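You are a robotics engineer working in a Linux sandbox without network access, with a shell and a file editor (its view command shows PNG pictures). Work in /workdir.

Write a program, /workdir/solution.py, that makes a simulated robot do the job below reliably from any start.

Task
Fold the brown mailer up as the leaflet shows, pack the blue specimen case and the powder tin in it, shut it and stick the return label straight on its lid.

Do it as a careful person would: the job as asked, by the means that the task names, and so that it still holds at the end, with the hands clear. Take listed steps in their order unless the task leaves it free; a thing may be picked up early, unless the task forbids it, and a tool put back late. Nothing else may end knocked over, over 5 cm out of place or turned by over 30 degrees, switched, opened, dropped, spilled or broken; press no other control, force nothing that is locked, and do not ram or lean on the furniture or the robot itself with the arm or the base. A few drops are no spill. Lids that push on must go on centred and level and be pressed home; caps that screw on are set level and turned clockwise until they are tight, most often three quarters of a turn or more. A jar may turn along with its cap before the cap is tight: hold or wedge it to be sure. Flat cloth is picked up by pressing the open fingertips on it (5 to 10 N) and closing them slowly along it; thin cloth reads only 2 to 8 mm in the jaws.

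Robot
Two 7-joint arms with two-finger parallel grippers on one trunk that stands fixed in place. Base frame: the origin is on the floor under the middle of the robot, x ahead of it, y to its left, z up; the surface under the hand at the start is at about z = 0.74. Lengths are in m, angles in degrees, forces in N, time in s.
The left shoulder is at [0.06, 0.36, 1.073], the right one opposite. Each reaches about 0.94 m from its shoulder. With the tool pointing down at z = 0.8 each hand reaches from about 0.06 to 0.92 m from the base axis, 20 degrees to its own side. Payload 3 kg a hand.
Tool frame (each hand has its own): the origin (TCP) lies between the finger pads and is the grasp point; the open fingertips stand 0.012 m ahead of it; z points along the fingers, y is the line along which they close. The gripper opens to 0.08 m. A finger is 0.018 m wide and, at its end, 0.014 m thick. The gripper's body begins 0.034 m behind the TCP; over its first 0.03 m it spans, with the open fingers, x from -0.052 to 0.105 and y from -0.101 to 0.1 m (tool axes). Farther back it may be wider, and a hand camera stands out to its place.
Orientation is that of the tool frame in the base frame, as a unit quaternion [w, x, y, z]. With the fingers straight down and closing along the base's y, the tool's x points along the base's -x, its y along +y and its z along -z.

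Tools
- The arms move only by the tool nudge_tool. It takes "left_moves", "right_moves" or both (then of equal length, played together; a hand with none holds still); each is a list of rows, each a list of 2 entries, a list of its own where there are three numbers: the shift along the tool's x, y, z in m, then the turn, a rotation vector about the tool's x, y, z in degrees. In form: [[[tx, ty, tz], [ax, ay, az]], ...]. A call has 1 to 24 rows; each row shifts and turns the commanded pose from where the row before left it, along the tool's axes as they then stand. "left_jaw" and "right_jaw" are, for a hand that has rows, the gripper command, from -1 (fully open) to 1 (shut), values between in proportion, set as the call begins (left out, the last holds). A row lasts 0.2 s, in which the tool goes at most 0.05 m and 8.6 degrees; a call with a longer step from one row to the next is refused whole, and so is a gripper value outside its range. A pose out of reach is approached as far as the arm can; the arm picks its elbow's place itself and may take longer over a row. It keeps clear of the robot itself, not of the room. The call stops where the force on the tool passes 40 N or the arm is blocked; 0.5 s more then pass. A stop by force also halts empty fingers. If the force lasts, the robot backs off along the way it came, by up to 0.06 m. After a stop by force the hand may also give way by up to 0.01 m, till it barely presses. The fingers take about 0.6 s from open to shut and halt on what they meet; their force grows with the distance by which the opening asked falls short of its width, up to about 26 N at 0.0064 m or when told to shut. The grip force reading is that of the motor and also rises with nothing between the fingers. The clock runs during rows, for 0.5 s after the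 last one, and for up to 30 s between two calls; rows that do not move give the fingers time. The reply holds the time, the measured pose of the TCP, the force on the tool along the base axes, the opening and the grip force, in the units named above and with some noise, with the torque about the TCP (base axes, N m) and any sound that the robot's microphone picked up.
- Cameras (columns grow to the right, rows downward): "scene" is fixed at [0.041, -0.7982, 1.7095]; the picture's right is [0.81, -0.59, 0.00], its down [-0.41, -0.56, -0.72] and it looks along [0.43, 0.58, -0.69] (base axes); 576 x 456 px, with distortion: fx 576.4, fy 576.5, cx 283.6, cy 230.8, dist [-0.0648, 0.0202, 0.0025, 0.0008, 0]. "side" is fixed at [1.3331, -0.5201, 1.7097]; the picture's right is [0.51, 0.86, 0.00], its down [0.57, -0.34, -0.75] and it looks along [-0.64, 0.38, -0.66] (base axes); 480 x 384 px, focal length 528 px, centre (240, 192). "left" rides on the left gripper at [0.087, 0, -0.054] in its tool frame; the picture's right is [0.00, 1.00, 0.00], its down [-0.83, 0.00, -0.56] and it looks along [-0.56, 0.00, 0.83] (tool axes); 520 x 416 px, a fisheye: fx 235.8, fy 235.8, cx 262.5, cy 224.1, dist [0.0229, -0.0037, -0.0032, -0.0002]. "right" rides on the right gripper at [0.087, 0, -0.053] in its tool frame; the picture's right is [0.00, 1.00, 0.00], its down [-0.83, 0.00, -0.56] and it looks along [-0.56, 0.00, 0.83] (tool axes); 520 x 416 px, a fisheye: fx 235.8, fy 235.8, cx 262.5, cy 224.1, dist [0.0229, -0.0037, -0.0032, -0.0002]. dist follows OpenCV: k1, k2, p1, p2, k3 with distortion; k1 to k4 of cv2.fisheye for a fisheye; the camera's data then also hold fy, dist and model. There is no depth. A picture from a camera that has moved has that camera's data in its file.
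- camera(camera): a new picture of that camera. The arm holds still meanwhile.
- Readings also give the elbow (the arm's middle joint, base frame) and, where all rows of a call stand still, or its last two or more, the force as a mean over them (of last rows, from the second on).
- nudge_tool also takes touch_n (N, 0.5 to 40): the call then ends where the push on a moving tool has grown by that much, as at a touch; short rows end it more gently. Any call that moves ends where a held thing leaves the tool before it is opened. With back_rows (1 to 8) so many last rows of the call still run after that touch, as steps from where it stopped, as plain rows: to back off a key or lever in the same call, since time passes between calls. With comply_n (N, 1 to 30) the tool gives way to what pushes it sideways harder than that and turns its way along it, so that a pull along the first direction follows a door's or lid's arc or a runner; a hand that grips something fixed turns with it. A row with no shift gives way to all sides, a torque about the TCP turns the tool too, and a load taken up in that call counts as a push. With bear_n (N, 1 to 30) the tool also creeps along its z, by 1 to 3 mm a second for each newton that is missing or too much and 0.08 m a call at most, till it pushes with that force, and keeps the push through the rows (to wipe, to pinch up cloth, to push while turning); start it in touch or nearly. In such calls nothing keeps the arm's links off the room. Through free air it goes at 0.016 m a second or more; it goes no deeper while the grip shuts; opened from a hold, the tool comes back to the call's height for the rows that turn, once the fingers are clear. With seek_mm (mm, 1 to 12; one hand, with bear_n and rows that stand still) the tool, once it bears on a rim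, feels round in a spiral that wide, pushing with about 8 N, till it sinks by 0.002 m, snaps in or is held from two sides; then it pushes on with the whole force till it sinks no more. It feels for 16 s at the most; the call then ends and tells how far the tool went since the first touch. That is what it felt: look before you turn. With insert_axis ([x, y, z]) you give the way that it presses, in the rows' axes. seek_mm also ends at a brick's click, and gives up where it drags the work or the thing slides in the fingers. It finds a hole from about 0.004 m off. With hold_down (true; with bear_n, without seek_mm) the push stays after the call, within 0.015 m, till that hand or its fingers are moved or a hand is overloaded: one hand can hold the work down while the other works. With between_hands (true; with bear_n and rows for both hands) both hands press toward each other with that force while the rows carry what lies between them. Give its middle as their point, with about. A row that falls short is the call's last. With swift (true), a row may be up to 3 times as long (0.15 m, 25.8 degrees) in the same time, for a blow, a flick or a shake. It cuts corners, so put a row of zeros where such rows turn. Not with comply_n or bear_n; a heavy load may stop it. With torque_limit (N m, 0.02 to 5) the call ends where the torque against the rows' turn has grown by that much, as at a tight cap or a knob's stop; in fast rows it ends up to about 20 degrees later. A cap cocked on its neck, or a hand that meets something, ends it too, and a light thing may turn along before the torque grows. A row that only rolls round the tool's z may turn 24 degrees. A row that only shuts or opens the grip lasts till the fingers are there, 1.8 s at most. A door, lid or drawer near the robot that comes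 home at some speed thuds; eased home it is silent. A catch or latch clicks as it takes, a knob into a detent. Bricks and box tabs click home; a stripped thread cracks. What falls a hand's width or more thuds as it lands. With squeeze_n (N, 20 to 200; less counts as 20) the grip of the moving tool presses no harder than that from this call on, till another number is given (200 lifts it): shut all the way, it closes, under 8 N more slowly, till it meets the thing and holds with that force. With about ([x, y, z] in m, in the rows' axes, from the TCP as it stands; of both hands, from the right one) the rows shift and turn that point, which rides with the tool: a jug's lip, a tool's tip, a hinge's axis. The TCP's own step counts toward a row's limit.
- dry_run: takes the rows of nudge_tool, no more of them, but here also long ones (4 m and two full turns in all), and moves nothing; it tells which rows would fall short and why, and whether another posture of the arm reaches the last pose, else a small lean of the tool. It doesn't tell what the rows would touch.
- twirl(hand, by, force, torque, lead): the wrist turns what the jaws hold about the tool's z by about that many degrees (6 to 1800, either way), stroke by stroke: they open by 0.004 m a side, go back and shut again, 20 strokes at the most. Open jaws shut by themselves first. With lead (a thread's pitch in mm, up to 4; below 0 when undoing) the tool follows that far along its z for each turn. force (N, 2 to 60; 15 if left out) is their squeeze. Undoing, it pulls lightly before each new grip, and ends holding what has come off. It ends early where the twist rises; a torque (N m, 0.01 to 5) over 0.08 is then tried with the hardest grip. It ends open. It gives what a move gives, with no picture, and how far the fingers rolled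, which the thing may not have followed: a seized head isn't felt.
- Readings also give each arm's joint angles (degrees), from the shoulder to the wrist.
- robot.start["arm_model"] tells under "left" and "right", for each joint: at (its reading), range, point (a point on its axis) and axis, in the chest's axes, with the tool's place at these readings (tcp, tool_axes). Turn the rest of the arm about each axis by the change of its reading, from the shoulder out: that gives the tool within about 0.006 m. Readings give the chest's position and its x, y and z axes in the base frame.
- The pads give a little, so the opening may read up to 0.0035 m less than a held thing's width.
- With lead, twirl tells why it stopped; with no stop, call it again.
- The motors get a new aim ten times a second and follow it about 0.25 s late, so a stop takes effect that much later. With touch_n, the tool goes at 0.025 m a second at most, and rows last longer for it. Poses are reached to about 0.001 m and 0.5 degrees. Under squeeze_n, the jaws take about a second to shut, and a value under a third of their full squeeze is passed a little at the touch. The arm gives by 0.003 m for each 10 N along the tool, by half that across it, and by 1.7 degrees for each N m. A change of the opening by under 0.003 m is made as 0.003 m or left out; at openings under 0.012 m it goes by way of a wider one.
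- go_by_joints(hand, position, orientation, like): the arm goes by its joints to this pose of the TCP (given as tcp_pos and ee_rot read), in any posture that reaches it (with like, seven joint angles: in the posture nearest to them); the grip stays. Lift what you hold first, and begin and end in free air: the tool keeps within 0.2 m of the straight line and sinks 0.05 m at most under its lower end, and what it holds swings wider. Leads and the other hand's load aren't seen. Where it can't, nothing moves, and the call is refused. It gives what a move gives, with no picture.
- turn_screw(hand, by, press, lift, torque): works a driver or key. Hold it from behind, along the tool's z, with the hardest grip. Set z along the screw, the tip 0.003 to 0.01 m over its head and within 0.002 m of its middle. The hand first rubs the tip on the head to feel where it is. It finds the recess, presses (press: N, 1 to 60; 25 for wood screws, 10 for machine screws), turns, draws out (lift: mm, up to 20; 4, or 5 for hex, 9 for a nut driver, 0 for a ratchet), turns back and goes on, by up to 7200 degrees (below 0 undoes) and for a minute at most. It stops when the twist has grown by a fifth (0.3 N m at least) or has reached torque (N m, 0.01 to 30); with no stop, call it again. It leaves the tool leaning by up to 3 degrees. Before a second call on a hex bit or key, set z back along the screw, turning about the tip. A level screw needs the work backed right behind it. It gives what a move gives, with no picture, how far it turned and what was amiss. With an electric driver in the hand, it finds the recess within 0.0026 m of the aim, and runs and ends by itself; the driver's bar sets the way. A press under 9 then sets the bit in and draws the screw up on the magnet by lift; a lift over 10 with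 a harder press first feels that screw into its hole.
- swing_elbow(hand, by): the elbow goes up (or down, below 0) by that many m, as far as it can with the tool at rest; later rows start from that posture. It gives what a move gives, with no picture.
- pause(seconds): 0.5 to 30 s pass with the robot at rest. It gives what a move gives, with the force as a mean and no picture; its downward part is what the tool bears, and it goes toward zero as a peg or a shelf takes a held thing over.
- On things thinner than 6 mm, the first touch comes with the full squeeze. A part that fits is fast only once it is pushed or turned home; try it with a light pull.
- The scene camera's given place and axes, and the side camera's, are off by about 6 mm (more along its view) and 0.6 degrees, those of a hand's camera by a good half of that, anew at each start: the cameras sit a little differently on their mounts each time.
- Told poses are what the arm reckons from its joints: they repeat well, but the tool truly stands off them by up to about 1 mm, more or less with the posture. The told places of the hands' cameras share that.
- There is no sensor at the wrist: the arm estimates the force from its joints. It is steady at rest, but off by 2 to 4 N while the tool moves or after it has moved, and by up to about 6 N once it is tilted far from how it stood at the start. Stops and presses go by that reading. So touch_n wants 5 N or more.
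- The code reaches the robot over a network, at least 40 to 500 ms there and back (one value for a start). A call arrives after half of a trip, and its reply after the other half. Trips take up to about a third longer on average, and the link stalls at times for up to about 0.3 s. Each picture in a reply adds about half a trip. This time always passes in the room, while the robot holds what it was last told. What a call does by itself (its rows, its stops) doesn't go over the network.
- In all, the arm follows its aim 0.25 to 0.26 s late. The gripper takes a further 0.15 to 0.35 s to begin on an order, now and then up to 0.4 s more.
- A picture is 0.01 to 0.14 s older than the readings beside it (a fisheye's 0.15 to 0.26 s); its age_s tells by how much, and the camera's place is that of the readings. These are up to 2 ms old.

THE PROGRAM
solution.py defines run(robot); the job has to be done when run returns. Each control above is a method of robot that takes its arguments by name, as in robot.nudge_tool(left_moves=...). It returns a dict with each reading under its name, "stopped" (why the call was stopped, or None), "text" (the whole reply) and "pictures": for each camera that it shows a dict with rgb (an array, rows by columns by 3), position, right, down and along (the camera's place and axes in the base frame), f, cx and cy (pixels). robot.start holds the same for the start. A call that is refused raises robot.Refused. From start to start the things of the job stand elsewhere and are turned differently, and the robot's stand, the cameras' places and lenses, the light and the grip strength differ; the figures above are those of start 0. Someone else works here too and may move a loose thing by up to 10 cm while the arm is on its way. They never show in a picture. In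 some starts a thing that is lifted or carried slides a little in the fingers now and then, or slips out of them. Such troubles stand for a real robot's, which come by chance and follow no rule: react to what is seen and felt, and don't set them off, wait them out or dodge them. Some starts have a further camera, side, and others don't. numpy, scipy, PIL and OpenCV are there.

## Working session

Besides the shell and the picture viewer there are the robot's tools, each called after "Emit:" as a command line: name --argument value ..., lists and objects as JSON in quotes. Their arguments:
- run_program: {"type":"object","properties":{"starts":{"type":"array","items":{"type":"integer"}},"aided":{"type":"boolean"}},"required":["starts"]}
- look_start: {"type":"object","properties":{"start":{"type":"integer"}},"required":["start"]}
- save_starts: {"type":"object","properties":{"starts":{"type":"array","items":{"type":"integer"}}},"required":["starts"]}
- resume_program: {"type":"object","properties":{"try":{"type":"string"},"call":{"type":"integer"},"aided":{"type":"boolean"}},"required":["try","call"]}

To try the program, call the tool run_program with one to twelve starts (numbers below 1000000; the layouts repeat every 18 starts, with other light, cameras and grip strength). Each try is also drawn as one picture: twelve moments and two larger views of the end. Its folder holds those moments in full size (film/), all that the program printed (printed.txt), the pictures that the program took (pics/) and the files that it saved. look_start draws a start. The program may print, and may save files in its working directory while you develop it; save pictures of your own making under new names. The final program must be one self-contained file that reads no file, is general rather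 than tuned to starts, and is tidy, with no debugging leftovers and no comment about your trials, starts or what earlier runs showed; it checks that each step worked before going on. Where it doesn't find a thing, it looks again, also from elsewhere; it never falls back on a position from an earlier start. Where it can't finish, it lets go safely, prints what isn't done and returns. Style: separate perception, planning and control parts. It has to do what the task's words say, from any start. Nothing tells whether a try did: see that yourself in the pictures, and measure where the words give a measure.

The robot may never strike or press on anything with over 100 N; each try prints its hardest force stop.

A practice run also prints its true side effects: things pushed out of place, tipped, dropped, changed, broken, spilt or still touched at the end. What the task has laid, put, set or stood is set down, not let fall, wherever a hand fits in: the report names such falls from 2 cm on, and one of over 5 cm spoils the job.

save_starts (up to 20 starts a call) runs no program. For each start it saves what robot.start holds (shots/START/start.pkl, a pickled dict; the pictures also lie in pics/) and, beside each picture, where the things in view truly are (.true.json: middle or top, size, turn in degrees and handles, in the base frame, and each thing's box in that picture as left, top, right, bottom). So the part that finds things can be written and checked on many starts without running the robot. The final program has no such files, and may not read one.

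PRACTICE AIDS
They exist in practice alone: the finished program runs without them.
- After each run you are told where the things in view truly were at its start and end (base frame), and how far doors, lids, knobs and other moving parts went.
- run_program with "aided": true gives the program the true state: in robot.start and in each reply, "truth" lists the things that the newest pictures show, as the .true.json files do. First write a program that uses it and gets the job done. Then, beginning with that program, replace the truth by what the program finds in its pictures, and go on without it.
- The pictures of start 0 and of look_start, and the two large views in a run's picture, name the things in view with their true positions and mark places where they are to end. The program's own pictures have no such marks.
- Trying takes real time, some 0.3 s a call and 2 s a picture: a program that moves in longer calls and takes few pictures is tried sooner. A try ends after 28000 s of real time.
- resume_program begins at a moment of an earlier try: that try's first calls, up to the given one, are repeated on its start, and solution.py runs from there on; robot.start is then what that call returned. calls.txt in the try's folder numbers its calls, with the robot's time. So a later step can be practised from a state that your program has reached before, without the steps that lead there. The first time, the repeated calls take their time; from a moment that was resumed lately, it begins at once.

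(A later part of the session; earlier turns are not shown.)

Emit:
run_program --starts '[1,2,3,5,6,8,9,11,12,15]' --aided true

```text
start 1: the program ran to its end; ended at 377 s after 197 calls; force stops 0; side effects: parcel left front ear is still touched; parcel right side is still touched; parcel right inner is still touched; parcel left side is still touched; parcel left roll is still touched; parcel left inner is still touched; picture: runs/047_start1/film.png
truly, at the start (base frame, m): brown mailer middle [0.562, -0.078, 0.741], turned -59.0 degrees; blue specimen case middle [0.58, 0.231, 0.749], turned -116.0 degrees; brown mailer inside top [0.565, -0.076, 0.743], turned -59.0 degrees; powder tin middle [0.715, 0.282, 0.749], turned -90.0 degrees; return label middle [0.619, -0.363, 0.816], turned -76.0 degrees; label feeder middle [0.661, -0.352, 0.777], turned -76.0 degrees; brown mailer left lid wing middle [0.651, 0.092, 0.741], turned to 0.0 degrees (shut 90.0, open 0.0); brown mailer left back ear middle [0.576, 0.056, 0.741], turned to 0.0 degrees (shut 90.0, open 0.0); brown mailer right front ear middle [0.547, -0.212, 0.741], turned to -0.0 degrees (shut 90.0, open 0.0); brown mailer right inner wall middle [0.658, -0.24, 0.741], turned to -0.0 degrees (shut 90.0, open 0.0); brown mailer right wall top middle [0.641, -0.211, 0.741], turned to -0.0 degrees (shut 90.0, open 0.0); brown mailer left inner wall middle [0.465, 0.084, 0.741], turned to -0.0 degrees (shut 90.0, open 0.0); brown mailer right outer wall middle [0.623, -0.181, 0.741], turned to -0.0 degrees (shut 90.0, open 0.0); brown mailer left wall top middle [0.482, 0.055, 0.741], turned to -0.0 degrees (shut 90.0, open 0.0); brown mailer left outer wall middle [0.5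, 0.025, 0.741], turned to -0.0 degrees (shut 90.0, open 0.0); brown mailer lid middle [0.703, 0.007, 0.741], turned to -0.0 degrees (shut 90.0, open 0.0)
truly, at the end (base frame, m): brown mailer middle [0.522, -0.059, 0.741], turned -84.0 degrees; blue specimen case middle [0.58, 0.231, 0.749], turned -116.0 degrees; brown mailer inside top [0.526, -0.058, 0.743], turned -84.0 degrees; powder tin middle [0.715, 0.282, 0.749], turned -90.0 degrees; return label middle [0.62, -0.362, 0.815], turned -77.0 degrees; brown mailer right inner wall middle [0.53, -0.128, 0.783], turned to 116.7 degrees (shut 90.0, open 0.0); brown mailer right outer wall middle [0.532, -0.146, 0.773], turned to 90.2 degrees (shut 90.0, open 0.0); brown mailer right wall top middle [0.532, -0.144, 0.807], turned to 35.9 degrees (shut 90.0, open 0.0); brown mailer right back ear middle [0.574, -0.138, 0.778], turned to 89.8 degrees (shut 90.0, open 0.0); brown mailer right front ear middle [0.484, -0.148, 0.779], turned to 90.4 degrees (shut 90.0, open 0.0); brown mailer left outer wall middle [0.509, 0.061, 0.741], turned to -0.0 degrees (shut 90.0, open 0.0); brown mailer left back ear middle [0.574, 0.055, 0.769], turned to 0.4 degrees (shut 90.0, open 0.0); brown mailer left front ear middle [0.464, 0.026, 0.779], turned to 76.5 degrees (shut 90.0, open 0.0); brown mailer left wall top middle [0.505, 0.095, 0.741], turned to 0.1 degrees (shut 90.0, open 0.0); brown mailer back wall middle [0.586, -0.051, 0.771], turned to 66.5 degrees (shut 90.0, open 0.0); brown mailer left lid wing middle [0.608, 0.052, 0.845], turned to 0.2 degrees (shut 90.0, open 0.0)
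truly, parts that move: brown mailer left lid wing turns from 90 (shut) to 0 (open) degrees: 0 at the start, -0.2 to 0.2 on the way, 0.2 at the end; brown mailer left back ear turns from 90 (shut) to 0 (open) degrees: 0 at the start, -1.4 to 6.3 on the way, 0.4 at the end; brown mailer right front ear turns from 90 (shut) to 0 (open) degrees: -0 at the start, -0 to 152.2 on the way, 90.4 at the end; brown mailer right inner wall turns from 90 (shut) to 0 (open) degrees: -0 at the start, -0 to 123.7 on the way, 116.7 at the end; brown mailer right wall top turns from 90 (shut) to 0 (open) degrees: -0 at the start, -0 to 43.6 on the way, 35.9 at the end; brown mailer left inner wall turns from 90 (shut) to 0 (open) degrees: -0 at the start, -0 to 0.6 on the way, 0.1 at the end; brown mailer right outer wall turns from 90 (shut) to 0 (open) degrees: -0 at the start, -3 to 95.9 on the way, 90.2 at the end; brown mailer left wall top turns from 90 (shut) to 0 (open) degrees: -0 at the start, -0.1 to 0.6 on the way, 0.1 at the end
TROUBLE 17 roll_side(-1) the right wall did not lock

start 2: the program ran to its end; ended at 415 s after 207 calls; force stops 1, the hardest at 41 N; side effects: parcel left front ear is still touched; parcel left back ear is still touched; parcel right inner is still touched; parcel right roll is still touched; picture: runs/047_start2/film.png
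truly, at the start (base frame, m): brown mailer middle [0.579, 0.091, 0.742], turned -131.0 degrees; blue specimen case middle [0.536, 0.357, 0.749], turned -88.0 degrees; brown mailer inside top [0.582, 0.089, 0.743], turned -131.0 degrees; powder tin middle [0.662, 0.394, 0.749], turned -84.0 degrees; return label middle [0.563, -0.264, 0.816], turned -92.0 degrees; label feeder middle [0.606, -0.266, 0.777], turned -92.0 degrees; brown mailer right back ear middle [0.571, -0.043, 0.742], turned to -0.0 degrees (shut 90.0, open 0.0); brown mailer right lid wing middle [0.638, -0.092, 0.742], turned to 0.0 degrees (shut 90.0, open 0.0); brown mailer right inner wall middle [0.456, -0.052, 0.742], turned to 0.0 degrees (shut 90.0, open 0.0); brown mailer right wall top middle [0.478, -0.026, 0.742], turned to 0.0 degrees (shut 90.0, open 0.0); brown mailer right outer wall middle [0.501, 0.0, 0.742], turned to -0.0 degrees (shut 90.0, open 0.0); brown mailer left front ear middle [0.587, 0.226, 0.742], turned to -0.0 degrees (shut 90.0, open 0.0); brown mailer back wall middle [0.642, 0.037, 0.742], turned to -0.0 degrees (shut 90.0, open 0.0); brown mailer lid middle [0.704, -0.016, 0.742], turned to 0.0 degrees (shut 90.0, open 0.0); brown mailer front wall middle [0.516, 0.145, 0.742], turned to -0.0 degrees (shut 90.0, open 0.0); brown mailer right front ear middle [0.447, 0.063, 0.742], turned to -0.0 degrees (shut 90.0, open 0.0)
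truly, at the end (base frame, m): brown mailer middle [0.451, 0.056, 0.741], turned -91.0 degrees; blue specimen case middle [0.536, 0.357, 0.749], turned -88.0 degrees; brown mailer inside top [0.455, 0.056, 0.743], turned -91.0 degrees; powder tin middle [0.662, 0.394, 0.749], turned -84.0 degrees; return label middle [0.563, -0.264, 0.816], turned -92.0 degrees; brown mailer right outer wall middle [0.45, -0.033, 0.773], turned to 88.9 degrees (shut 90.0, open 0.0); brown mailer right inner wall middle [0.45, -0.018, 0.776], turned to 85.9 degrees (shut 90.0, open 0.0); brown mailer right front ear middle [0.419, -0.028, 0.773], turned to 89.3 degrees (shut 90.0, open 0.0); brown mailer right wall top middle [0.45, -0.03, 0.805], turned to 79.9 degrees (shut 90.0, open 0.0); brown mailer right back ear middle [0.48, -0.029, 0.772], turned to 89.3 degrees (shut 90.0, open 0.0); brown mailer left back ear middle [0.482, 0.143, 0.772], turned to 85.2 degrees (shut 90.0, open 0.0); brown mailer left front ear middle [0.421, 0.144, 0.773], turned to 84.7 degrees (shut 90.0, open 0.0); brown mailer left lid wing middle [0.508, 0.156, 0.854], turned to -0.5 degrees (shut 90.0, open 0.0); brown mailer left outer wall middle [0.453, 0.176, 0.742], turned to 0.7 degrees (shut 90.0, open 0.0); brown mailer left wall top middle [0.453, 0.211, 0.742], turned to -0.1 degrees (shut 90.0, open 0.0); brown mailer front wall middle [0.397, 0.057, 0.773], turned to 85.6 degrees (shut 90.0, open 0.0)
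truly, parts that move: brown mailer right back ear turns from 90 (shut) to 0 (open) degrees: -0 at the start, -0 to 155.7 on the way, 89.3 at the end; brown mailer right lid wing turns from 90 (shut) to 0 (open) degrees: 0 at the start, -0.4 to 0 on the way, -0.4 at the end; brown mailer right inner wall turns from 90 (shut) to 0 (open) degrees: 0 at the start, 0 to 112.2 on the way, 85.9 at the end; brown mailer right wall top turns from 90 (shut) to 0 (open) degrees: 0 at the start, 0 to 97.3 on the way, 79.9 at the end; brown mailer right outer wall turns from 90 (shut) to 0 (open) degrees: -0 at the start, -2.7 to 90.5 on the way, 88.9 at the end; brown mailer left front ear turns from 90 (shut) to 0 (open) degrees: -0 at the start, -1.1 to 148.1 on the way, 84.7 at the end; brown mailer back wall turns from 90 (shut) to 0 (open) degrees: -0 at the start, -0 to 129.6 on the way, 87.8 at the end; brown mailer lid turns from 90 (shut) to 0 (open) degrees: 0 at the start, -0.3 to 4.1 on the way, -0.3 at the end
TROUBLE 17 roll_side(-1) the right wall did not lock

start 3: the program ran to its end; ended at 309 s after 151 calls; force stops 1, the hardest at 40 N; side effects: parcel front is still touched; parcel right roll is still touched; parcel right inner is still touched; picture: runs/047_start3/film.png
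truly, at the start (base frame, m): brown mailer middle [0.525, -0.052, 0.741], turned -110.0 degrees; blue specimen case middle [0.484, 0.3, 0.749], turned -71.0 degrees; brown mailer inside top [0.529, -0.054, 0.743], turned -110.0 degrees; powder tin middle [0.635, 0.352, 0.749], turned -103.0 degrees; return label middle [0.536, -0.319, 0.816], turned -80.0 degrees; label feeder middle [0.578, -0.311, 0.777], turned -80.0 degrees; brown mailer left inner wall middle [0.589, 0.125, 0.741], turned to -0.0 degrees (shut 90.0, open 0.0); brown mailer right back ear middle [0.566, -0.181, 0.741], turned to 0.0 degrees (shut 90.0, open 0.0); brown mailer left wall top middle [0.578, 0.093, 0.741], turned to -0.0 degrees (shut 90.0, open 0.0); brown mailer left front ear middle [0.485, 0.077, 0.741], turned to -0.0 degrees (shut 90.0, open 0.0); brown mailer right lid wing middle [0.646, -0.202, 0.741], turned to 0.0 degrees (shut 90.0, open 0.0); brown mailer right wall top middle [0.473, -0.198, 0.741], turned to -0.0 degrees (shut 90.0, open 0.0); brown mailer right inner wall middle [0.462, -0.23, 0.741], turned to -0.0 degrees (shut 90.0, open 0.0); brown mailer right outer wall middle [0.485, -0.165, 0.741], turned to -0.0 degrees (shut 90.0, open 0.0); brown mailer left outer wall middle [0.566, 0.061, 0.741], turned to -0.0 degrees (shut 90.0, open 0.0); brown mailer back wall middle [0.604, -0.08, 0.741], turned to -0.0 degrees (shut 90.0, open 0.0)
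truly, at the end (base frame, m): brown mailer middle [0.455, -0.002, 0.742], turned -89.0 degrees; blue specimen case middle [0.484, 0.3, 0.749], turned -71.0 degrees; brown mailer inside top [0.459, -0.002, 0.743], turned -89.0 degrees; powder tin middle [0.635, 0.352, 0.749], turned -103.0 degrees; return label middle [0.536, -0.319, 0.816], turned -80.0 degrees; brown mailer left front ear middle [0.42, 0.085, 0.775], turned to 84.0 degrees (shut 90.0, open 0.0); brown mailer front wall middle [0.399, -0.002, 0.772], turned to 81.4 degrees (shut 90.0, open 0.0); brown mailer right front ear middle [0.422, -0.088, 0.775], turned to 85.9 degrees (shut 90.0, open 0.0); brown mailer right wall top middle [0.456, -0.119, 0.802], turned to 0.6 degrees (shut 90.0, open 0.0); brown mailer right inner wall middle [0.456, -0.132, 0.833], turned to 1.3 degrees (shut 90.0, open 0.0); brown mailer right outer wall middle [0.456, -0.104, 0.77], turned to 64.3 degrees (shut 90.0, open 0.0); brown mailer left outer wall middle [0.454, 0.118, 0.742], turned to 0.6 degrees (shut 90.0, open 0.0); brown mailer left back ear middle [0.499, 0.084, 0.779], turned to 87.9 degrees (shut 90.0, open 0.0); brown mailer left wall top middle [0.453, 0.153, 0.742], turned to -0.1 degrees (shut 90.0, open 0.0); brown mailer right back ear middle [0.501, -0.088, 0.779], turned to 86.1 degrees (shut 90.0, open 0.0); brown mailer back wall middle [0.521, -0.001, 0.77], turned to 63.0 degrees (shut 90.0, open 0.0)
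truly, parts that move: brown mailer left inner wall turns from 90 (shut) to 0 (open) degrees: -0 at the start, -0 to 0.6 on the way, 0.1 at the end; brown mailer right back ear turns from 90 (shut) to 0 (open) degrees: 0 at the start, 0 to 154.1 on the way, 86.1 at the end; brown mailer left wall top turns from 90 (shut) to 0 (open) degrees: -0 at the start, -0.2 to 0.3 on the way, -0.1 at the end; brown mailer left front ear turns from 90 (shut) to 0 (open) degrees: -0 at the start, -0 to 150.1 on the way, 84 at the end; brown mailer right lid wing turns from 90 (shut) to 0 (open) degrees: 0 at the start, 0 to 0.2 on the way, 0.2 at the end; brown mailer right wall top turns from 90 (shut) to 0 (open) degrees: -0 at the start, -0 to 8.4 on the way, 0.6 at the end; brown mailer right inner wall turns from 90 (shut) to 0 (open) degrees: -0 at the start, -0 to 7.5 on the way, 1.3 at the end; brown mailer right outer wall turns from 90 (shut) to 0 (open) degrees: -0 at the start, -2.6 to 64.3 on the way, 64.3 at the end
TROUBLE 12 lift_side(-1,8) the right hand was stopped in row 6 (right hand): the force on the tool passed its limit at 40 N (th

start 5: the program ran to its end; ended at 244 s after 129 calls; force stops 1, the hardest at 61 N; side effects: parcel label feed is still touched; parcel label is still touched; parcel front is still touched; picture: runs/047_start5/film.png
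truly, at the start (base frame, m): brown mailer middle [0.512, -0.076, 0.741], turned -64.0 degrees; blue specimen case middle [0.513, 0.238, 0.749], turned -57.0 degrees; brown mailer inside top [0.516, -0.074, 0.743], turned -64.0 degrees; powder tin middle [0.636, 0.304, 0.749], turned -111.0 degrees; return label middle [0.549, -0.37, 0.816], turned -94.0 degrees; brown mailer right wall top middle [0.579, -0.216, 0.741], turned to -0.0 degrees (shut 90.0, open 0.0); brown mailer right inner wall middle [0.594, -0.246, 0.741], turned to -0.0 degrees (shut 90.0, open 0.0); brown mailer right outer wall middle [0.564, -0.184, 0.741], turned to -0.0 degrees (shut 90.0, open 0.0); brown mailer right back ear middle [0.632, -0.138, 0.741], turned to 0.0 degrees (shut 90.0, open 0.0); label feeder middle [0.592, -0.373, 0.777], turned -94.0 degrees; brown mailer right front ear middle [0.485, -0.208, 0.741], turned to -0.0 degrees (shut 90.0, open 0.0); brown mailer left inner wall middle [0.431, 0.094, 0.741], turned to -0.0 degrees (shut 90.0, open 0.0); brown mailer right lid wing middle [0.704, -0.095, 0.741], turned to 0.0 degrees (shut 90.0, open 0.0); brown mailer left wall top middle [0.445, 0.064, 0.741], turned to -0.0 degrees (shut 90.0, open 0.0); brown mailer back wall middle [0.587, -0.04, 0.741], turned to -0.0 degrees (shut 90.0, open 0.0); brown mailer left back ear middle [0.539, 0.056, 0.741], turned to 0.0 degrees (shut 90.0, open 0.0)
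truly, at the end (base frame, m): brown mailer middle [0.496, -0.018, 0.741], turned -57.0 degrees; blue specimen case middle [0.513, 0.238, 0.749], turned -57.0 degrees; brown mailer inside top [0.499, -0.015, 0.743], turned -57.0 degrees; powder tin middle [0.636, 0.304, 0.749], turned -111.0 degrees; return label middle [0.552, -0.373, 0.816], turned -92.0 degrees; brown mailer front wall middle [0.435, -0.058, 0.764], turned to 46.0 degrees (shut 90.0, open 0.0); brown mailer left front ear middle [0.376, 0.032, 0.763], turned to -1.3 degrees (shut 90.0, open 0.0); brown mailer right front ear middle [0.495, -0.147, 0.763], turned to -1.1 degrees (shut 90.0, open 0.0); brown mailer back wall middle [0.548, 0.017, 0.771], turned to 70.6 degrees (shut 90.0, open 0.0); brown mailer left outer wall middle [0.43, 0.083, 0.742], turned to 0.0 degrees (shut 90.0, open 0.0); brown mailer right inner wall middle [0.6, -0.175, 0.742], turned to 0.0 degrees (shut 90.0, open 0.0); brown mailer left back ear middle [0.479, 0.091, 0.775], turned to 48.5 degrees (shut 90.0, open 0.0); label feeder middle [0.596, -0.375, 0.777], turned -94.0 degrees; brown mailer right wall top middle [0.581, -0.147, 0.742], turned to -0.0 degrees (shut 90.0, open 0.0); brown mailer right outer wall middle [0.562, -0.118, 0.742], turned to 0.0 degrees (shut 90.0, open 0.0); brown mailer left wall top middle [0.411, 0.112, 0.742], turned to 0.1 degrees (shut 90.0, open 0.0)
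truly, parts that move: brown mailer right wall top turns from 90 (shut) to 0 (open) degrees: -0 at the start, -0 to -0 on the way, -0 at the end; brown mailer right inner wall turns from 90 (shut) to 0 (open) degrees: -0 at the start, -0 to -0 on the way, 0 at the end; brown mailer right outer wall turns from 90 (shut) to 0 (open) degrees: -0 at the start, -3 to 0.6 on the way, 0 at the end; brown mailer right back ear turns from 90 (shut) to 0 (open) degrees: 0 at the start, 0 to 0 on the way, 0 at the end; brown mailer right front ear turns from 90 (shut) to 0 (open) degrees: -0 at the start, -1.9 to -0 on the way, -1.1 at the end; brown mailer left inner wall turns from 90 (shut) to 0 (open) degrees: -0 at the start, -0 to 0.4 on the way, 0.1 at the end; brown mailer right lid wing turns from 90 (shut) to 0 (open) degrees: 0 at the start, 0 to 0 on the way, 0 at the end; brown mailer left wall top turns from 90 (shut) to 0 (open) degrees: -0 at the start, -0.2 to 0.2 on the way, 0.1 at the end
TROUBLE 9 ears(-1) the right hand was stopped in row 13 (right hand): the force on the tool passed its limit at 61 N (t

start 6: the program ran to its end; ended at 328 s after 150 calls; force stops 1, the hardest at 49 N; side effects: parcel front is still touched; parcel right roll is still touched; parcel right inner is still touched; picture: runs/047_start6/film.png
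truly, at the start (base frame, m): brown mailer middle [0.563, 0.092, 0.741], turned -93.0 degrees; blue specimen case middle [0.526, 0.421, 0.749], turned -94.0 degrees; brown mailer inside top [0.567, 0.092, 0.743], turned -93.0 degrees; powder tin middle [0.701, 0.422, 0.749], turned -114.0 degrees; return label middle [0.601, -0.215, 0.816], turned -95.0 degrees; brown mailer right front ear middle [0.477, -0.012, 0.741], turned to -0.0 degrees (shut 90.0, open 0.0); brown mailer right wall top middle [0.556, -0.063, 0.741], turned to -0.0 degrees (shut 90.0, open 0.0); brown mailer right inner wall middle [0.555, -0.097, 0.741], turned to -0.0 degrees (shut 90.0, open 0.0); brown mailer right outer wall middle [0.558, -0.028, 0.741], turned to -0.0 degrees (shut 90.0, open 0.0); brown mailer front wall middle [0.481, 0.096, 0.741], turned to 0.0 degrees (shut 90.0, open 0.0); brown mailer right back ear middle [0.64, -0.019, 0.741], turned to 0.0 degrees (shut 90.0, open 0.0); label feeder middle [0.644, -0.219, 0.777], turned -95.0 degrees; brown mailer left front ear middle [0.487, 0.203, 0.741], turned to -0.0 degrees (shut 90.0, open 0.0); brown mailer back wall middle [0.646, 0.088, 0.741], turned to -0.0 degrees (shut 90.0, open 0.0); brown mailer left inner wall middle [0.572, 0.281, 0.741], turned to -0.0 degrees (shut 90.0, open 0.0); brown mailer left wall top middle [0.57, 0.247, 0.741], turned to -0.0 degrees (shut 90.0, open 0.0)
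truly, at the end (base frame, m): brown mailer middle [0.474, 0.116, 0.742], turned -89.0 degrees; blue specimen case middle [0.526, 0.421, 0.749], turned -94.0 degrees; brown mailer inside top [0.478, 0.116, 0.743], turned -89.0 degrees; powder tin middle [0.701, 0.422, 0.749], turned -114.0 degrees; return label middle [0.601, -0.215, 0.816], turned -95.0 degrees; brown mailer left front ear middle [0.439, 0.202, 0.775], turned to 85.7 degrees (shut 90.0, open 0.0); brown mailer front wall middle [0.418, 0.115, 0.772], turned to 81.7 degrees (shut 90.0, open 0.0); brown mailer right front ear middle [0.441, 0.029, 0.775], turned to 86.3 degrees (shut 90.0, open 0.0); brown mailer right wall top middle [0.475, -0.003, 0.801], turned to 0.4 degrees (shut 90.0, open 0.0); brown mailer right inner wall middle [0.475, -0.017, 0.832], turned to 1.6 degrees (shut 90.0, open 0.0); brown mailer right outer wall middle [0.475, 0.013, 0.77], turned to 62.9 degrees (shut 90.0, open 0.0); brown mailer left outer wall middle [0.472, 0.236, 0.742], turned to 0.5 degrees (shut 90.0, open 0.0); brown mailer left back ear middle [0.517, 0.205, 0.778], turned to 80.7 degrees (shut 90.0, open 0.0); brown mailer left wall top middle [0.472, 0.271, 0.742], turned to -0.1 degrees (shut 90.0, open 0.0); brown mailer right back ear middle [0.52, 0.028, 0.778], turned to 80.0 degrees (shut 90.0, open 0.0); brown mailer back wall middle [0.539, 0.117, 0.77], turned to 63.5 degrees (shut 90.0, open 0.0)
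truly, parts that move: brown mailer right front ear turns from 90 (shut) to 0 (open) degrees: -0 at the start, -0 to 152.7 on the way, 86.3 at the end; brown mailer right wall top turns from 90 (shut) to 0 (open) degrees: -0 at the start, -0 to 8.4 on the way, 0.4 at the end; brown mailer right inner wall turns from 90 (shut) to 0 (open) degrees: -0 at the start, -0 to 7.5 on the way, 1.6 at the end; brown mailer right outer wall turns from 90 (shut) to 0 (open) degrees: -0 at the start, -2.7 to 63.4 on the way, 62.9 at the end; brown mailer front wall turns from 90 (shut) to 0 (open) degrees: 0 at the start, -45.1 to 133.4 on the way, 81.7 at the end; brown mailer right back ear turns from 90 (shut) to 0 (open) degrees: 0 at the start, 0 to 142 on the way, 80 at the end; brown mailer left front ear turns from 90 (shut) to 0 (open) degrees: -0 at the start, -0 to 151.2 on the way, 85.7 at the end; brown mailer back wall turns from 90 (shut) to 0 (open) degrees: -0 at the start, -0 to 128.5 on the way, 63.5 at the end
TROUBLE 12 lift_side(-1,8) the right hand was stopped in row 6 (right hand): the force on the tool passed its limit at 49 N (th

start 8: the program ran to its end; ended at 291 s after 149 calls; force stops 1, the hardest at 40 N; side effects: parcel front is still touched; parcel right side is still touched; parcel right roll is still touched; picture: runs/047_start8/film.png
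truly, at the start (base frame, m): brown mailer middle [0.52, -0.008, 0.741], turned -63.0 degrees; blue specimen case middle [0.501, 0.318, 0.749], turned -71.0 degrees; brown mailer inside top [0.523, -0.006, 0.743], turned -63.0 degrees; powder tin middle [0.635, 0.35, 0.749], turned -67.0 degrees; return label middle [0.554, -0.314, 0.816], turned -121.0 degrees; brown mailer right wall top middle [0.59, -0.146, 0.741], turned to -0.0 degrees (shut 90.0, open 0.0); brown mailer right inner wall middle [0.605, -0.176, 0.741], turned to -0.0 degrees (shut 90.0, open 0.0); brown mailer right outer wall middle [0.574, -0.115, 0.741], turned to -0.0 degrees (shut 90.0, open 0.0); brown mailer right front ear middle [0.496, -0.141, 0.741], turned to -0.0 degrees (shut 90.0, open 0.0); brown mailer right back ear middle [0.641, -0.067, 0.741], turned to 0.0 degrees (shut 90.0, open 0.0); label feeder middle [0.591, -0.336, 0.777], turned -121.0 degrees; brown mailer front wall middle [0.446, -0.045, 0.741], turned to 0.0 degrees (shut 90.0, open 0.0); brown mailer left lid wing middle [0.621, 0.156, 0.741], turned to 0.0 degrees (shut 90.0, open 0.0); brown mailer back wall middle [0.594, 0.03, 0.741], turned to -0.0 degrees (shut 90.0, open 0.0); brown mailer right lid wing middle [0.712, -0.023, 0.741], turned to 0.0 degrees (shut 90.0, open 0.0); brown mailer left back ear middle [0.544, 0.125, 0.741], turned to 0.0 degrees (shut 90.0, open 0.0)
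truly, at the end (base frame, m): brown mailer middle [0.452, 0.014, 0.742], turned -89.0 degrees; blue specimen case middle [0.501, 0.318, 0.749], turned -71.0 degrees; brown mailer inside top [0.456, 0.014, 0.743], turned -89.0 degrees; powder tin middle [0.635, 0.35, 0.749], turned -67.0 degrees; return label middle [0.554, -0.314, 0.816], turned -121.0 degrees; brown mailer left front ear middle [0.417, 0.101, 0.775], turned to 84.4 degrees (shut 90.0, open 0.0); brown mailer front wall middle [0.396, 0.014, 0.772], turned to 81.4 degrees (shut 90.0, open 0.0); brown mailer right front ear middle [0.419, -0.073, 0.775], turned to 83.5 degrees (shut 90.0, open 0.0); brown mailer right wall top middle [0.453, -0.103, 0.801], turned to 1.3 degrees (shut 90.0, open 0.0); brown mailer right inner wall middle [0.453, -0.117, 0.832], turned to 1.2 degrees (shut 90.0, open 0.0); brown mailer right outer wall middle [0.453, -0.088, 0.77], turned to 63.6 degrees (shut 90.0, open 0.0); brown mailer left outer wall middle [0.451, 0.134, 0.742], turned to 0.5 degrees (shut 90.0, open 0.0); brown mailer left back ear middle [0.498, 0.104, 0.779], turned to 80.4 degrees (shut 90.0, open 0.0); brown mailer left wall top middle [0.45, 0.169, 0.742], turned to -0.2 degrees (shut 90.0, open 0.0); brown mailer right back ear middle [0.5, -0.074, 0.779], turned to 79.5 degrees (shut 90.0, open 0.0); brown mailer back wall middle [0.519, 0.015, 0.769], turned to 60.8 degrees (shut 90.0, open 0.0)
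truly, parts that move: brown mailer right wall top turns from 90 (shut) to 0 (open) degrees: -0 at the start, -0 to 8.4 on the way, 1.3 at the end; brown mailer right inner wall turns from 90 (shut) to 0 (open) degrees: -0 at the start, -0 to 7.5 on the way, 1.2 at the end; brown mailer right outer wall turns from 90 (shut) to 0 (open) degrees: -0 at the start, -2.8 to 63.8 on the way, 63.6 at the end; brown mailer right front ear turns from 90 (shut) to 0 (open) degrees: -0 at the start, -1.5 to 149.5 on the way, 83.5 at the end; brown mailer right back ear turns from 90 (shut) to 0 (open) degrees: 0 at the start, 0 to 148.1 on the way, 79.5 at the end; brown mailer front wall turns from 90 (shut) to 0 (open) degrees: 0 at the start, -47.2 to 135.6 on the way, 81.4 at the end; brown mailer left lid wing turns from 90 (shut) to 0 (open) degrees: 0 at the start, -0.2 to 0.1 on the way, -0.1 at the end; brown mailer back wall turns from 90 (shut) to 0 (open) degrees: -0 at the start, -0 to 129.5 on the way, 60.8 at the end
TROUBLE 12 lift_side(-1,8) the right hand was stopped in row 6 (right hand): the force on the tool passed its limit at 40 N (th

start 9: the program ran to its end; ended at 237 s after 125 calls; force stops 1, the hardest at 40 N; side effects: none; picture: runs/047_start9/film.png
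truly, at the start (base frame, m): brown mailer middle [0.563, 0.151, 0.741], turned -118.0 degrees; blue specimen case middle [0.544, 0.389, 0.749], turned -95.0 degrees; brown mailer inside top [0.567, 0.149, 0.743], turned -118.0 degrees; powder tin middle [0.702, 0.395, 0.749], turned -60.0 degrees; return label middle [0.624, -0.185, 0.816], turned -120.0 degrees; brown mailer left front ear middle [0.543, 0.284, 0.741], turned to -0.0 degrees (shut 90.0, open 0.0); brown mailer front wall middle [0.49, 0.19, 0.741], turned to 0.0 degrees (shut 90.0, open 0.0); brown mailer right inner wall middle [0.474, -0.015, 0.741], turned to -0.0 degrees (shut 90.0, open 0.0); brown mailer right wall top middle [0.49, 0.015, 0.741], turned to -0.0 degrees (shut 90.0, open 0.0); brown mailer right outer wall middle [0.506, 0.045, 0.741], turned to -0.0 degrees (shut 90.0, open 0.0); brown mailer left outer wall middle [0.62, 0.256, 0.741], turned to -0.0 degrees (shut 90.0, open 0.0); brown mailer left wall top middle [0.637, 0.287, 0.741], turned to -0.0 degrees (shut 90.0, open 0.0); brown mailer right front ear middle [0.44, 0.095, 0.741], turned to -0.0 degrees (shut 90.0, open 0.0); brown mailer right back ear middle [0.584, 0.017, 0.741], turned to 0.0 degrees (shut 90.0, open 0.0); brown mailer left inner wall middle [0.653, 0.317, 0.741], turned to -0.0 degrees (shut 90.0, open 0.0); brown mailer right lid wing middle [0.66, -0.015, 0.741], turned to 0.0 degrees (shut 90.0, open 0.0)
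truly, at the end (base frame, m): brown mailer middle [0.451, -0.027, 0.785], turned -62.0 degrees; blue specimen case middle [0.544, 0.389, 0.749], turned -95.0 degrees; brown mailer inside top [0.454, -0.026, 0.782], turned -62.0 degrees; powder tin middle [0.702, 0.395, 0.749], turned -60.0 degrees; return label middle [0.624, -0.185, 0.816], turned -120.0 degrees; brown mailer right front ear middle [0.477, -0.135, 0.858], turned to -0.6 degrees (shut 90.0, open 0.0); brown mailer right wall top middle [0.523, -0.165, 0.785], turned to -0.1 degrees (shut 90.0, open 0.0); brown mailer right inner wall middle [0.538, -0.195, 0.785], turned to -0.1 degrees (shut 90.0, open 0.0); brown mailer right outer wall middle [0.507, -0.134, 0.785], turned to 0.1 degrees (shut 90.0, open 0.0); label feeder middle [0.662, -0.206, 0.777], turned -120.0 degrees; brown mailer right back ear middle [0.553, -0.096, 0.742], turned to 0.0 degrees (shut 90.0, open 0.0); brown mailer front wall middle [0.427, -0.04, 0.859], turned to 36.8 degrees (shut 90.0, open 0.0); brown mailer right lid wing middle [0.623, -0.051, 0.742], turned to 0.3 degrees (shut 90.0, open 0.0); brown mailer back wall middle [0.504, 0.0, 0.742], turned to 57.3 degrees (shut 90.0, open 0.0); brown mailer lid middle [0.576, 0.038, 0.742], turned to -1.3 degrees (shut 90.0, open 0.0); brown mailer tuck flap middle [0.645, 0.074, 0.742], turned to 0.1 degrees (shut 90.0, open 0.0)
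truly, parts that move: brown mailer left front ear turns from 90 (shut) to 0 (open) degrees: -0 at the start, -0.2 to -0 on the way, -0.2 at the end; brown mailer front wall turns from 90 (shut) to 0 (open) degrees: 0 at the start, -45.5 to 86.3 on the way, 36.8 at the end; brown mailer right inner wall turns from 90 (shut) to 0 (open) degrees: -0 at the start, -0.1 to -0 on the way, -0.1 at the end; brown mailer right wall top turns from 90 (shut) to 0 (open) degrees: -0 at the start, -0.1 to -0 on the way, -0.1 at the end; brown mailer right outer wall turns from 90 (shut) to 0 (open) degrees: -0 at the start, -3.2 to 0.7 on the way, 0.1 at the end; brown mailer left outer wall turns from 90 (shut) to 0 (open) degrees: -0 at the start, -3.2 to 0.2 on the way, 0.2 at the end; brown mailer left wall top turns from 90 (shut) to 0 (open) degrees: -0 at the start, -0.2 to -0 on the way, -0 at the end; brown mailer right front ear turns from 90 (shut) to 0 (open) degrees: -0 at the start, -0.6 to -0 on the way, -0.6 at the end
TROUBLE 8 hold_front(1) the mailer does not look as it should

start 11: the program ran to its end; ended at 299 s after 150 calls; force stops 1, the hardest at 46 N; side effects: parcel front is still touched; parcel right side is still touched; picture: runs/047_start11/film.png
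truly, at the start (base frame, m): brown mailer middle [0.587, -0.006, 0.741], turned -110.0 degrees; blue specimen case middle [0.643, 0.397, 0.749], turned -63.0 degrees; brown mailer inside top [0.591, -0.008, 0.743], turned -110.0 degrees; powder tin middle [0.749, 0.349, 0.749], turned -127.0 degrees; return label middle [0.67, -0.256, 0.816], turned -96.0 degrees; brown mailer right back ear middle [0.627, -0.135, 0.741], turned to 0.0 degrees (shut 90.0, open 0.0); brown mailer right outer wall middle [0.546, -0.119, 0.741], turned to -0.0 degrees (shut 90.0, open 0.0); brown mailer right wall top middle [0.534, -0.152, 0.741], turned to -0.0 degrees (shut 90.0, open 0.0); brown mailer right inner wall middle [0.522, -0.184, 0.741], turned to -0.0 degrees (shut 90.0, open 0.0); brown mailer left inner wall middle [0.651, 0.171, 0.741], turned to -0.0 degrees (shut 90.0, open 0.0); brown mailer right lid wing middle [0.707, -0.156, 0.741], turned to 0.0 degrees (shut 90.0, open 0.0); label feeder middle [0.713, -0.261, 0.777], turned -96.0 degrees; brown mailer back wall middle [0.665, -0.035, 0.741], turned to -0.0 degrees (shut 90.0, open 0.0); brown mailer right front ear middle [0.473, -0.079, 0.741], turned to -0.0 degrees (shut 90.0, open 0.0); brown mailer left wall top middle [0.64, 0.139, 0.741], turned to -0.0 degrees (shut 90.0, open 0.0); brown mailer lid middle [0.741, -0.062, 0.741], turned to -0.0 degrees (shut 90.0, open 0.0)
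truly, at the end (base frame, m): brown mailer middle [0.55, 0.085, 0.742], turned -84.0 degrees; blue specimen case middle [0.643, 0.397, 0.749], turned -63.0 degrees; brown mailer inside top [0.554, 0.085, 0.743], turned -84.0 degrees; powder tin middle [0.749, 0.349, 0.749], turned -127.0 degrees; return label middle [0.67, -0.256, 0.816], turned -96.0 degrees; brown mailer left front ear middle [0.508, 0.169, 0.775], turned to 83.9 degrees (shut 90.0, open 0.0); brown mailer front wall middle [0.494, 0.08, 0.772], turned to 81.1 degrees (shut 90.0, open 0.0); brown mailer right front ear middle [0.525, -0.003, 0.775], turned to 89.2 degrees (shut 90.0, open 0.0); brown mailer right wall top middle [0.561, -0.033, 0.801], turned to -0.3 degrees (shut 90.0, open 0.0); brown mailer right inner wall middle [0.563, -0.047, 0.832], turned to 1.3 degrees (shut 90.0, open 0.0); brown mailer right outer wall middle [0.56, -0.017, 0.77], turned to 63.3 degrees (shut 90.0, open 0.0); brown mailer left outer wall middle [0.538, 0.204, 0.742], turned to 0.6 degrees (shut 90.0, open 0.0); brown mailer left back ear middle [0.594, 0.195, 0.773], turned to 27.4 degrees (shut 90.0, open 0.0); brown mailer left wall top middle [0.535, 0.239, 0.742], turned to -0.2 degrees (shut 90.0, open 0.0); brown mailer right back ear middle [0.602, 0.002, 0.778], turned to 82.7 degrees (shut 90.0, open 0.0); brown mailer back wall middle [0.614, 0.091, 0.77], turned to 65.6 degrees (shut 90.0, open 0.0)
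truly, parts that move: brown mailer right back ear turns from 90 (shut) to 0 (open) degrees: 0 at the start, 0 to 150.4 on the way, 82.7 at the end; brown mailer right outer wall turns from 90 (shut) to 0 (open) degrees: -0 at the start, -2.8 to 63.3 on the way, 63.3 at the end; brown mailer right wall top turns from 90 (shut) to 0 (open) degrees: -0 at the start, -0.3 to 8.5 on the way, -0.3 at the end; brown mailer right inner wall turns from 90 (shut) to 0 (open) degrees: -0 at the start, -0 to 7.5 on the way, 1.3 at the end; brown mailer left inner wall turns from 90 (shut) to 0 (open) degrees: -0 at the start, -0 to 0.7 on the way, 0.2 at the end; brown mailer right lid wing turns from 90 (shut) to 0 (open) degrees: 0 at the start, 0 to 0.1 on the way, 0.1 at the end; brown mailer back wall turns from 90 (shut) to 0 (open) degrees: -0 at the start, -0 to 129.5 on the way, 65.6 at the end; brown mailer right front ear turns from 90 (shut) to 0 (open) degrees: -0 at the start, -0 to 159.2 on the way, 89.2 at the end
TROUBLE 12 lift_side(-1,8) the right hand was stopped in row 6 (right hand): the force on the tool passed its limit at 46 N (th

start 12: the program ran to its end; ended at 248 s after 130 calls; force stops 1, the hardest at 40 N; side effects: none; picture: runs/047_start12/film.png
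truly, at the start (base frame, m): brown mailer middle [0.544, -0.036, 0.741], turned -106.0 degrees; blue specimen case middle [0.473, 0.268, 0.749], turned -117.0 degrees; brown mailer inside top [0.548, -0.037, 0.743], turned -106.0 degrees; powder tin middle [0.636, 0.225, 0.749], turned -101.0 degrees; return label middle [0.549, -0.371, 0.816], turned -75.0 degrees; label feeder middle [0.591, -0.36, 0.777], turned -75.0 degrees; brown mailer left inner wall middle [0.595, 0.146, 0.741], turned to -0.0 degrees (shut 90.0, open 0.0); brown mailer right lid wing middle [0.675, -0.177, 0.741], turned to 0.0 degrees (shut 90.0, open 0.0); brown mailer right inner wall middle [0.493, -0.218, 0.741], turned to -0.0 degrees (shut 90.0, open 0.0); brown mailer right back ear middle [0.594, -0.162, 0.741], turned to 0.0 degrees (shut 90.0, open 0.0); brown mailer right wall top middle [0.502, -0.185, 0.741], turned to -0.0 degrees (shut 90.0, open 0.0); brown mailer left wall top middle [0.586, 0.113, 0.741], turned to -0.0 degrees (shut 90.0, open 0.0); brown mailer right outer wall middle [0.512, -0.152, 0.741], turned to -0.0 degrees (shut 90.0, open 0.0); brown mailer left outer wall middle [0.576, 0.079, 0.741], turned to -0.0 degrees (shut 90.0, open 0.0); brown mailer left front ear middle [0.494, 0.089, 0.741], turned to -0.0 degrees (shut 90.0, open 0.0); brown mailer lid middle [0.702, -0.081, 0.741], turned to -0.0 degrees (shut 90.0, open 0.0)
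truly, at the end (base frame, m): brown mailer middle [0.53, 0.0, 0.742], turned -48.0 degrees; blue specimen case middle [0.473, 0.268, 0.749], turned -117.0 degrees; brown mailer inside top [0.533, 0.002, 0.743], turned -48.0 degrees; powder tin middle [0.636, 0.225, 0.749], turned -101.0 degrees; return label middle [0.556, -0.379, 0.816], turned -76.0 degrees; brown mailer front wall middle [0.476, -0.049, 0.764], turned to 47.1 degrees (shut 90.0, open 0.0); brown mailer left front ear middle [0.404, 0.031, 0.763], turned to -1.3 degrees (shut 90.0, open 0.0); brown mailer right front ear middle [0.548, -0.129, 0.763], turned to -0.6 degrees (shut 90.0, open 0.0); brown mailer back wall middle [0.576, 0.041, 0.772], turned to 71.8 degrees (shut 90.0, open 0.0); brown mailer left outer wall middle [0.45, 0.089, 0.742], turned to -0.0 degrees (shut 90.0, open 0.0); brown mailer left back ear middle [0.497, 0.105, 0.775], turned to 45.0 degrees (shut 90.0, open 0.0); label feeder middle [0.597, -0.368, 0.777], turned -76.0 degrees; brown mailer right outer wall middle [0.61, -0.09, 0.742], turned to 0.1 degrees (shut 90.0, open 0.0); brown mailer right inner wall middle [0.656, -0.141, 0.742], turned to 0.0 degrees (shut 90.0, open 0.0); brown mailer left wall top middle [0.427, 0.115, 0.742], turned to 0.1 degrees (shut 90.0, open 0.0); brown mailer lid middle [0.595, 0.057, 0.849], turned to 0.2 degrees (shut 90.0, open 0.0)
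truly, parts that move: brown mailer left inner wall turns from 90 (shut) to 0 (open) degrees: -0 at the start, -0 to 0.3 on the way, 0.1 at the end; brown mailer right lid wing turns from 90 (shut) to 0 (open) degrees: 0 at the start, 0 to 0 on the way, 0 at the end; brown mailer right inner wall turns from 90 (shut) to 0 (open) degrees: -0 at the start, -0 to -0 on the way, 0 at the end; brown mailer right back ear turns from 90 (shut) to 0 (open) degrees: 0 at the start, 0 to 0 on the way, 0 at the end; brown mailer right wall top turns from 90 (shut) to 0 (open) degrees: -0 at the start, -0 to -0 on the way, 0 at the end; brown mailer left wall top turns from 90 (shut) to 0 (open) degrees: -0 at the start, -0.2 to 0.1 on the way, 0.1 at the end; brown mailer right outer wall turns from 90 (shut) to 0 (open) degrees: -0 at the start, -2.7 to 0.5 on the way, 0.1 at the end; brown mailer left outer wall turns from 90 (shut) to 0 (open) degrees: -0 at the start, -2.6 to 0.3 on the way, -0 at the end
TROUBLE 9 ears(-1) the right hand was stopped in row 13 (right hand): the force on the tool passed its limit at 40 N (t

start 15: the program ran to its end; ended at 282 s after 151 calls; force stops 1, the hardest at 40 N; side effects: parcel front is still touched; parcel right roll is still touched; parcel right inner is still touched; picture: runs/047_start15/film.png
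truly, at the start (base frame, m): brown mailer middle [0.548, 0.141, 0.741], turned -118.0 degrees; blue specimen case middle [0.47, 0.399, 0.749], turned -75.0 degrees; brown mailer inside top [0.551, 0.139, 0.743], turned -118.0 degrees; powder tin middle [0.641, 0.444, 0.749], turned -81.0 degrees; return label middle [0.564, -0.217, 0.816], turned -101.0 degrees; brown mailer left front ear middle [0.525, 0.274, 0.741], turned to -0.0 degrees (shut 90.0, open 0.0); brown mailer right inner wall middle [0.46, -0.027, 0.741], turned to -0.0 degrees (shut 90.0, open 0.0); brown mailer right wall top middle [0.476, 0.003, 0.741], turned to -0.0 degrees (shut 90.0, open 0.0); brown mailer right outer wall middle [0.492, 0.034, 0.741], turned to -0.0 degrees (shut 90.0, open 0.0); brown mailer right front ear middle [0.426, 0.083, 0.741], turned to -0.0 degrees (shut 90.0, open 0.0); brown mailer front wall middle [0.474, 0.179, 0.741], turned to 0.0 degrees (shut 90.0, open 0.0); brown mailer left wall top middle [0.619, 0.278, 0.741], turned to -0.0 degrees (shut 90.0, open 0.0); brown mailer left inner wall middle [0.635, 0.308, 0.741], turned to -0.0 degrees (shut 90.0, open 0.0); brown mailer left outer wall middle [0.603, 0.247, 0.741], turned to -0.0 degrees (shut 90.0, open 0.0); brown mailer right back ear middle [0.57, 0.007, 0.741], turned to 0.0 degrees (shut 90.0, open 0.0); label feeder middle [0.606, -0.225, 0.777], turned -101.0 degrees
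truly, at the end (base frame, m): brown mailer middle [0.451, 0.105, 0.742], turned -90.0 degrees; blue specimen case middle [0.47, 0.399, 0.749], turned -75.0 degrees; brown mailer inside top [0.455, 0.105, 0.743], turned -90.0 degrees; powder tin middle [0.641, 0.444, 0.749], turned -81.0 degrees; return label middle [0.564, -0.217, 0.816], turned -101.0 degrees; brown mailer left front ear middle [0.417, 0.192, 0.775], turned to 84.5 degrees (shut 90.0, open 0.0); brown mailer front wall middle [0.395, 0.105, 0.772], turned to 81.5 degrees (shut 90.0, open 0.0); brown mailer right front ear middle [0.418, 0.019, 0.775], turned to 85.8 degrees (shut 90.0, open 0.0); brown mailer right wall top middle [0.451, -0.012, 0.801], turned to 0.4 degrees (shut 90.0, open 0.0); brown mailer right inner wall middle [0.451, -0.026, 0.832], turned to 1.3 degrees (shut 90.0, open 0.0); brown mailer right outer wall middle [0.451, 0.003, 0.77], turned to 64.2 degrees (shut 90.0, open 0.0); brown mailer left outer wall middle [0.451, 0.225, 0.742], turned to 0.5 degrees (shut 90.0, open 0.0); brown mailer left back ear middle [0.497, 0.191, 0.779], turned to 88.2 degrees (shut 90.0, open 0.0); brown mailer left wall top middle [0.451, 0.26, 0.742], turned to -0.1 degrees (shut 90.0, open 0.0); brown mailer right back ear middle [0.497, 0.018, 0.779], turned to 84.7 degrees (shut 90.0, open 0.0); brown mailer back wall middle [0.518, 0.105, 0.769], turned to 61.2 degrees (shut 90.0, open 0.0)
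truly, parts that move: brown mailer left front ear turns from 90 (shut) to 0 (open) degrees: -0 at the start, -0.1 to 149.9 on the way, 84.5 at the end; brown mailer right inner wall turns from 90 (shut) to 0 (open) degrees: -0 at the start, -0 to 7.5 on the way, 1.3 at the end; brown mailer right wall top turns from 90 (shut) to 0 (open) degrees: -0 at the start, -0 to 8.4 on the way, 0.4 at the end; brown mailer right outer wall turns from 90 (shut) to 0 (open) degrees: -0 at the start, -3 to 64.2 on the way, 64.2 at the end; brown mailer right front ear turns from 90 (shut) to 0 (open) degrees: -0 at the start, -0.1 to 153.6 on the way, 85.8 at the end; brown mailer front wall turns from 90 (shut) to 0 (open) degrees: 0 at the start, -45.9 to 134.3 on the way, 81.5 at the end; brown mailer left wall top turns from 90 (shut) to 0 (open) degrees: -0 at the start, -0.2 to 0.4 on the way, -0.1 at the end; brown mailer left inner wall turns from 90 (shut) to 0 (open) degrees: -0 at the start, -0 to 0.7 on the way, 0.2 at the end
TROUBLE 12 lift_side(-1,8) the right hand was stopped in row 6 (right hand): the force on the tool passed its limit at 40 N (th
```

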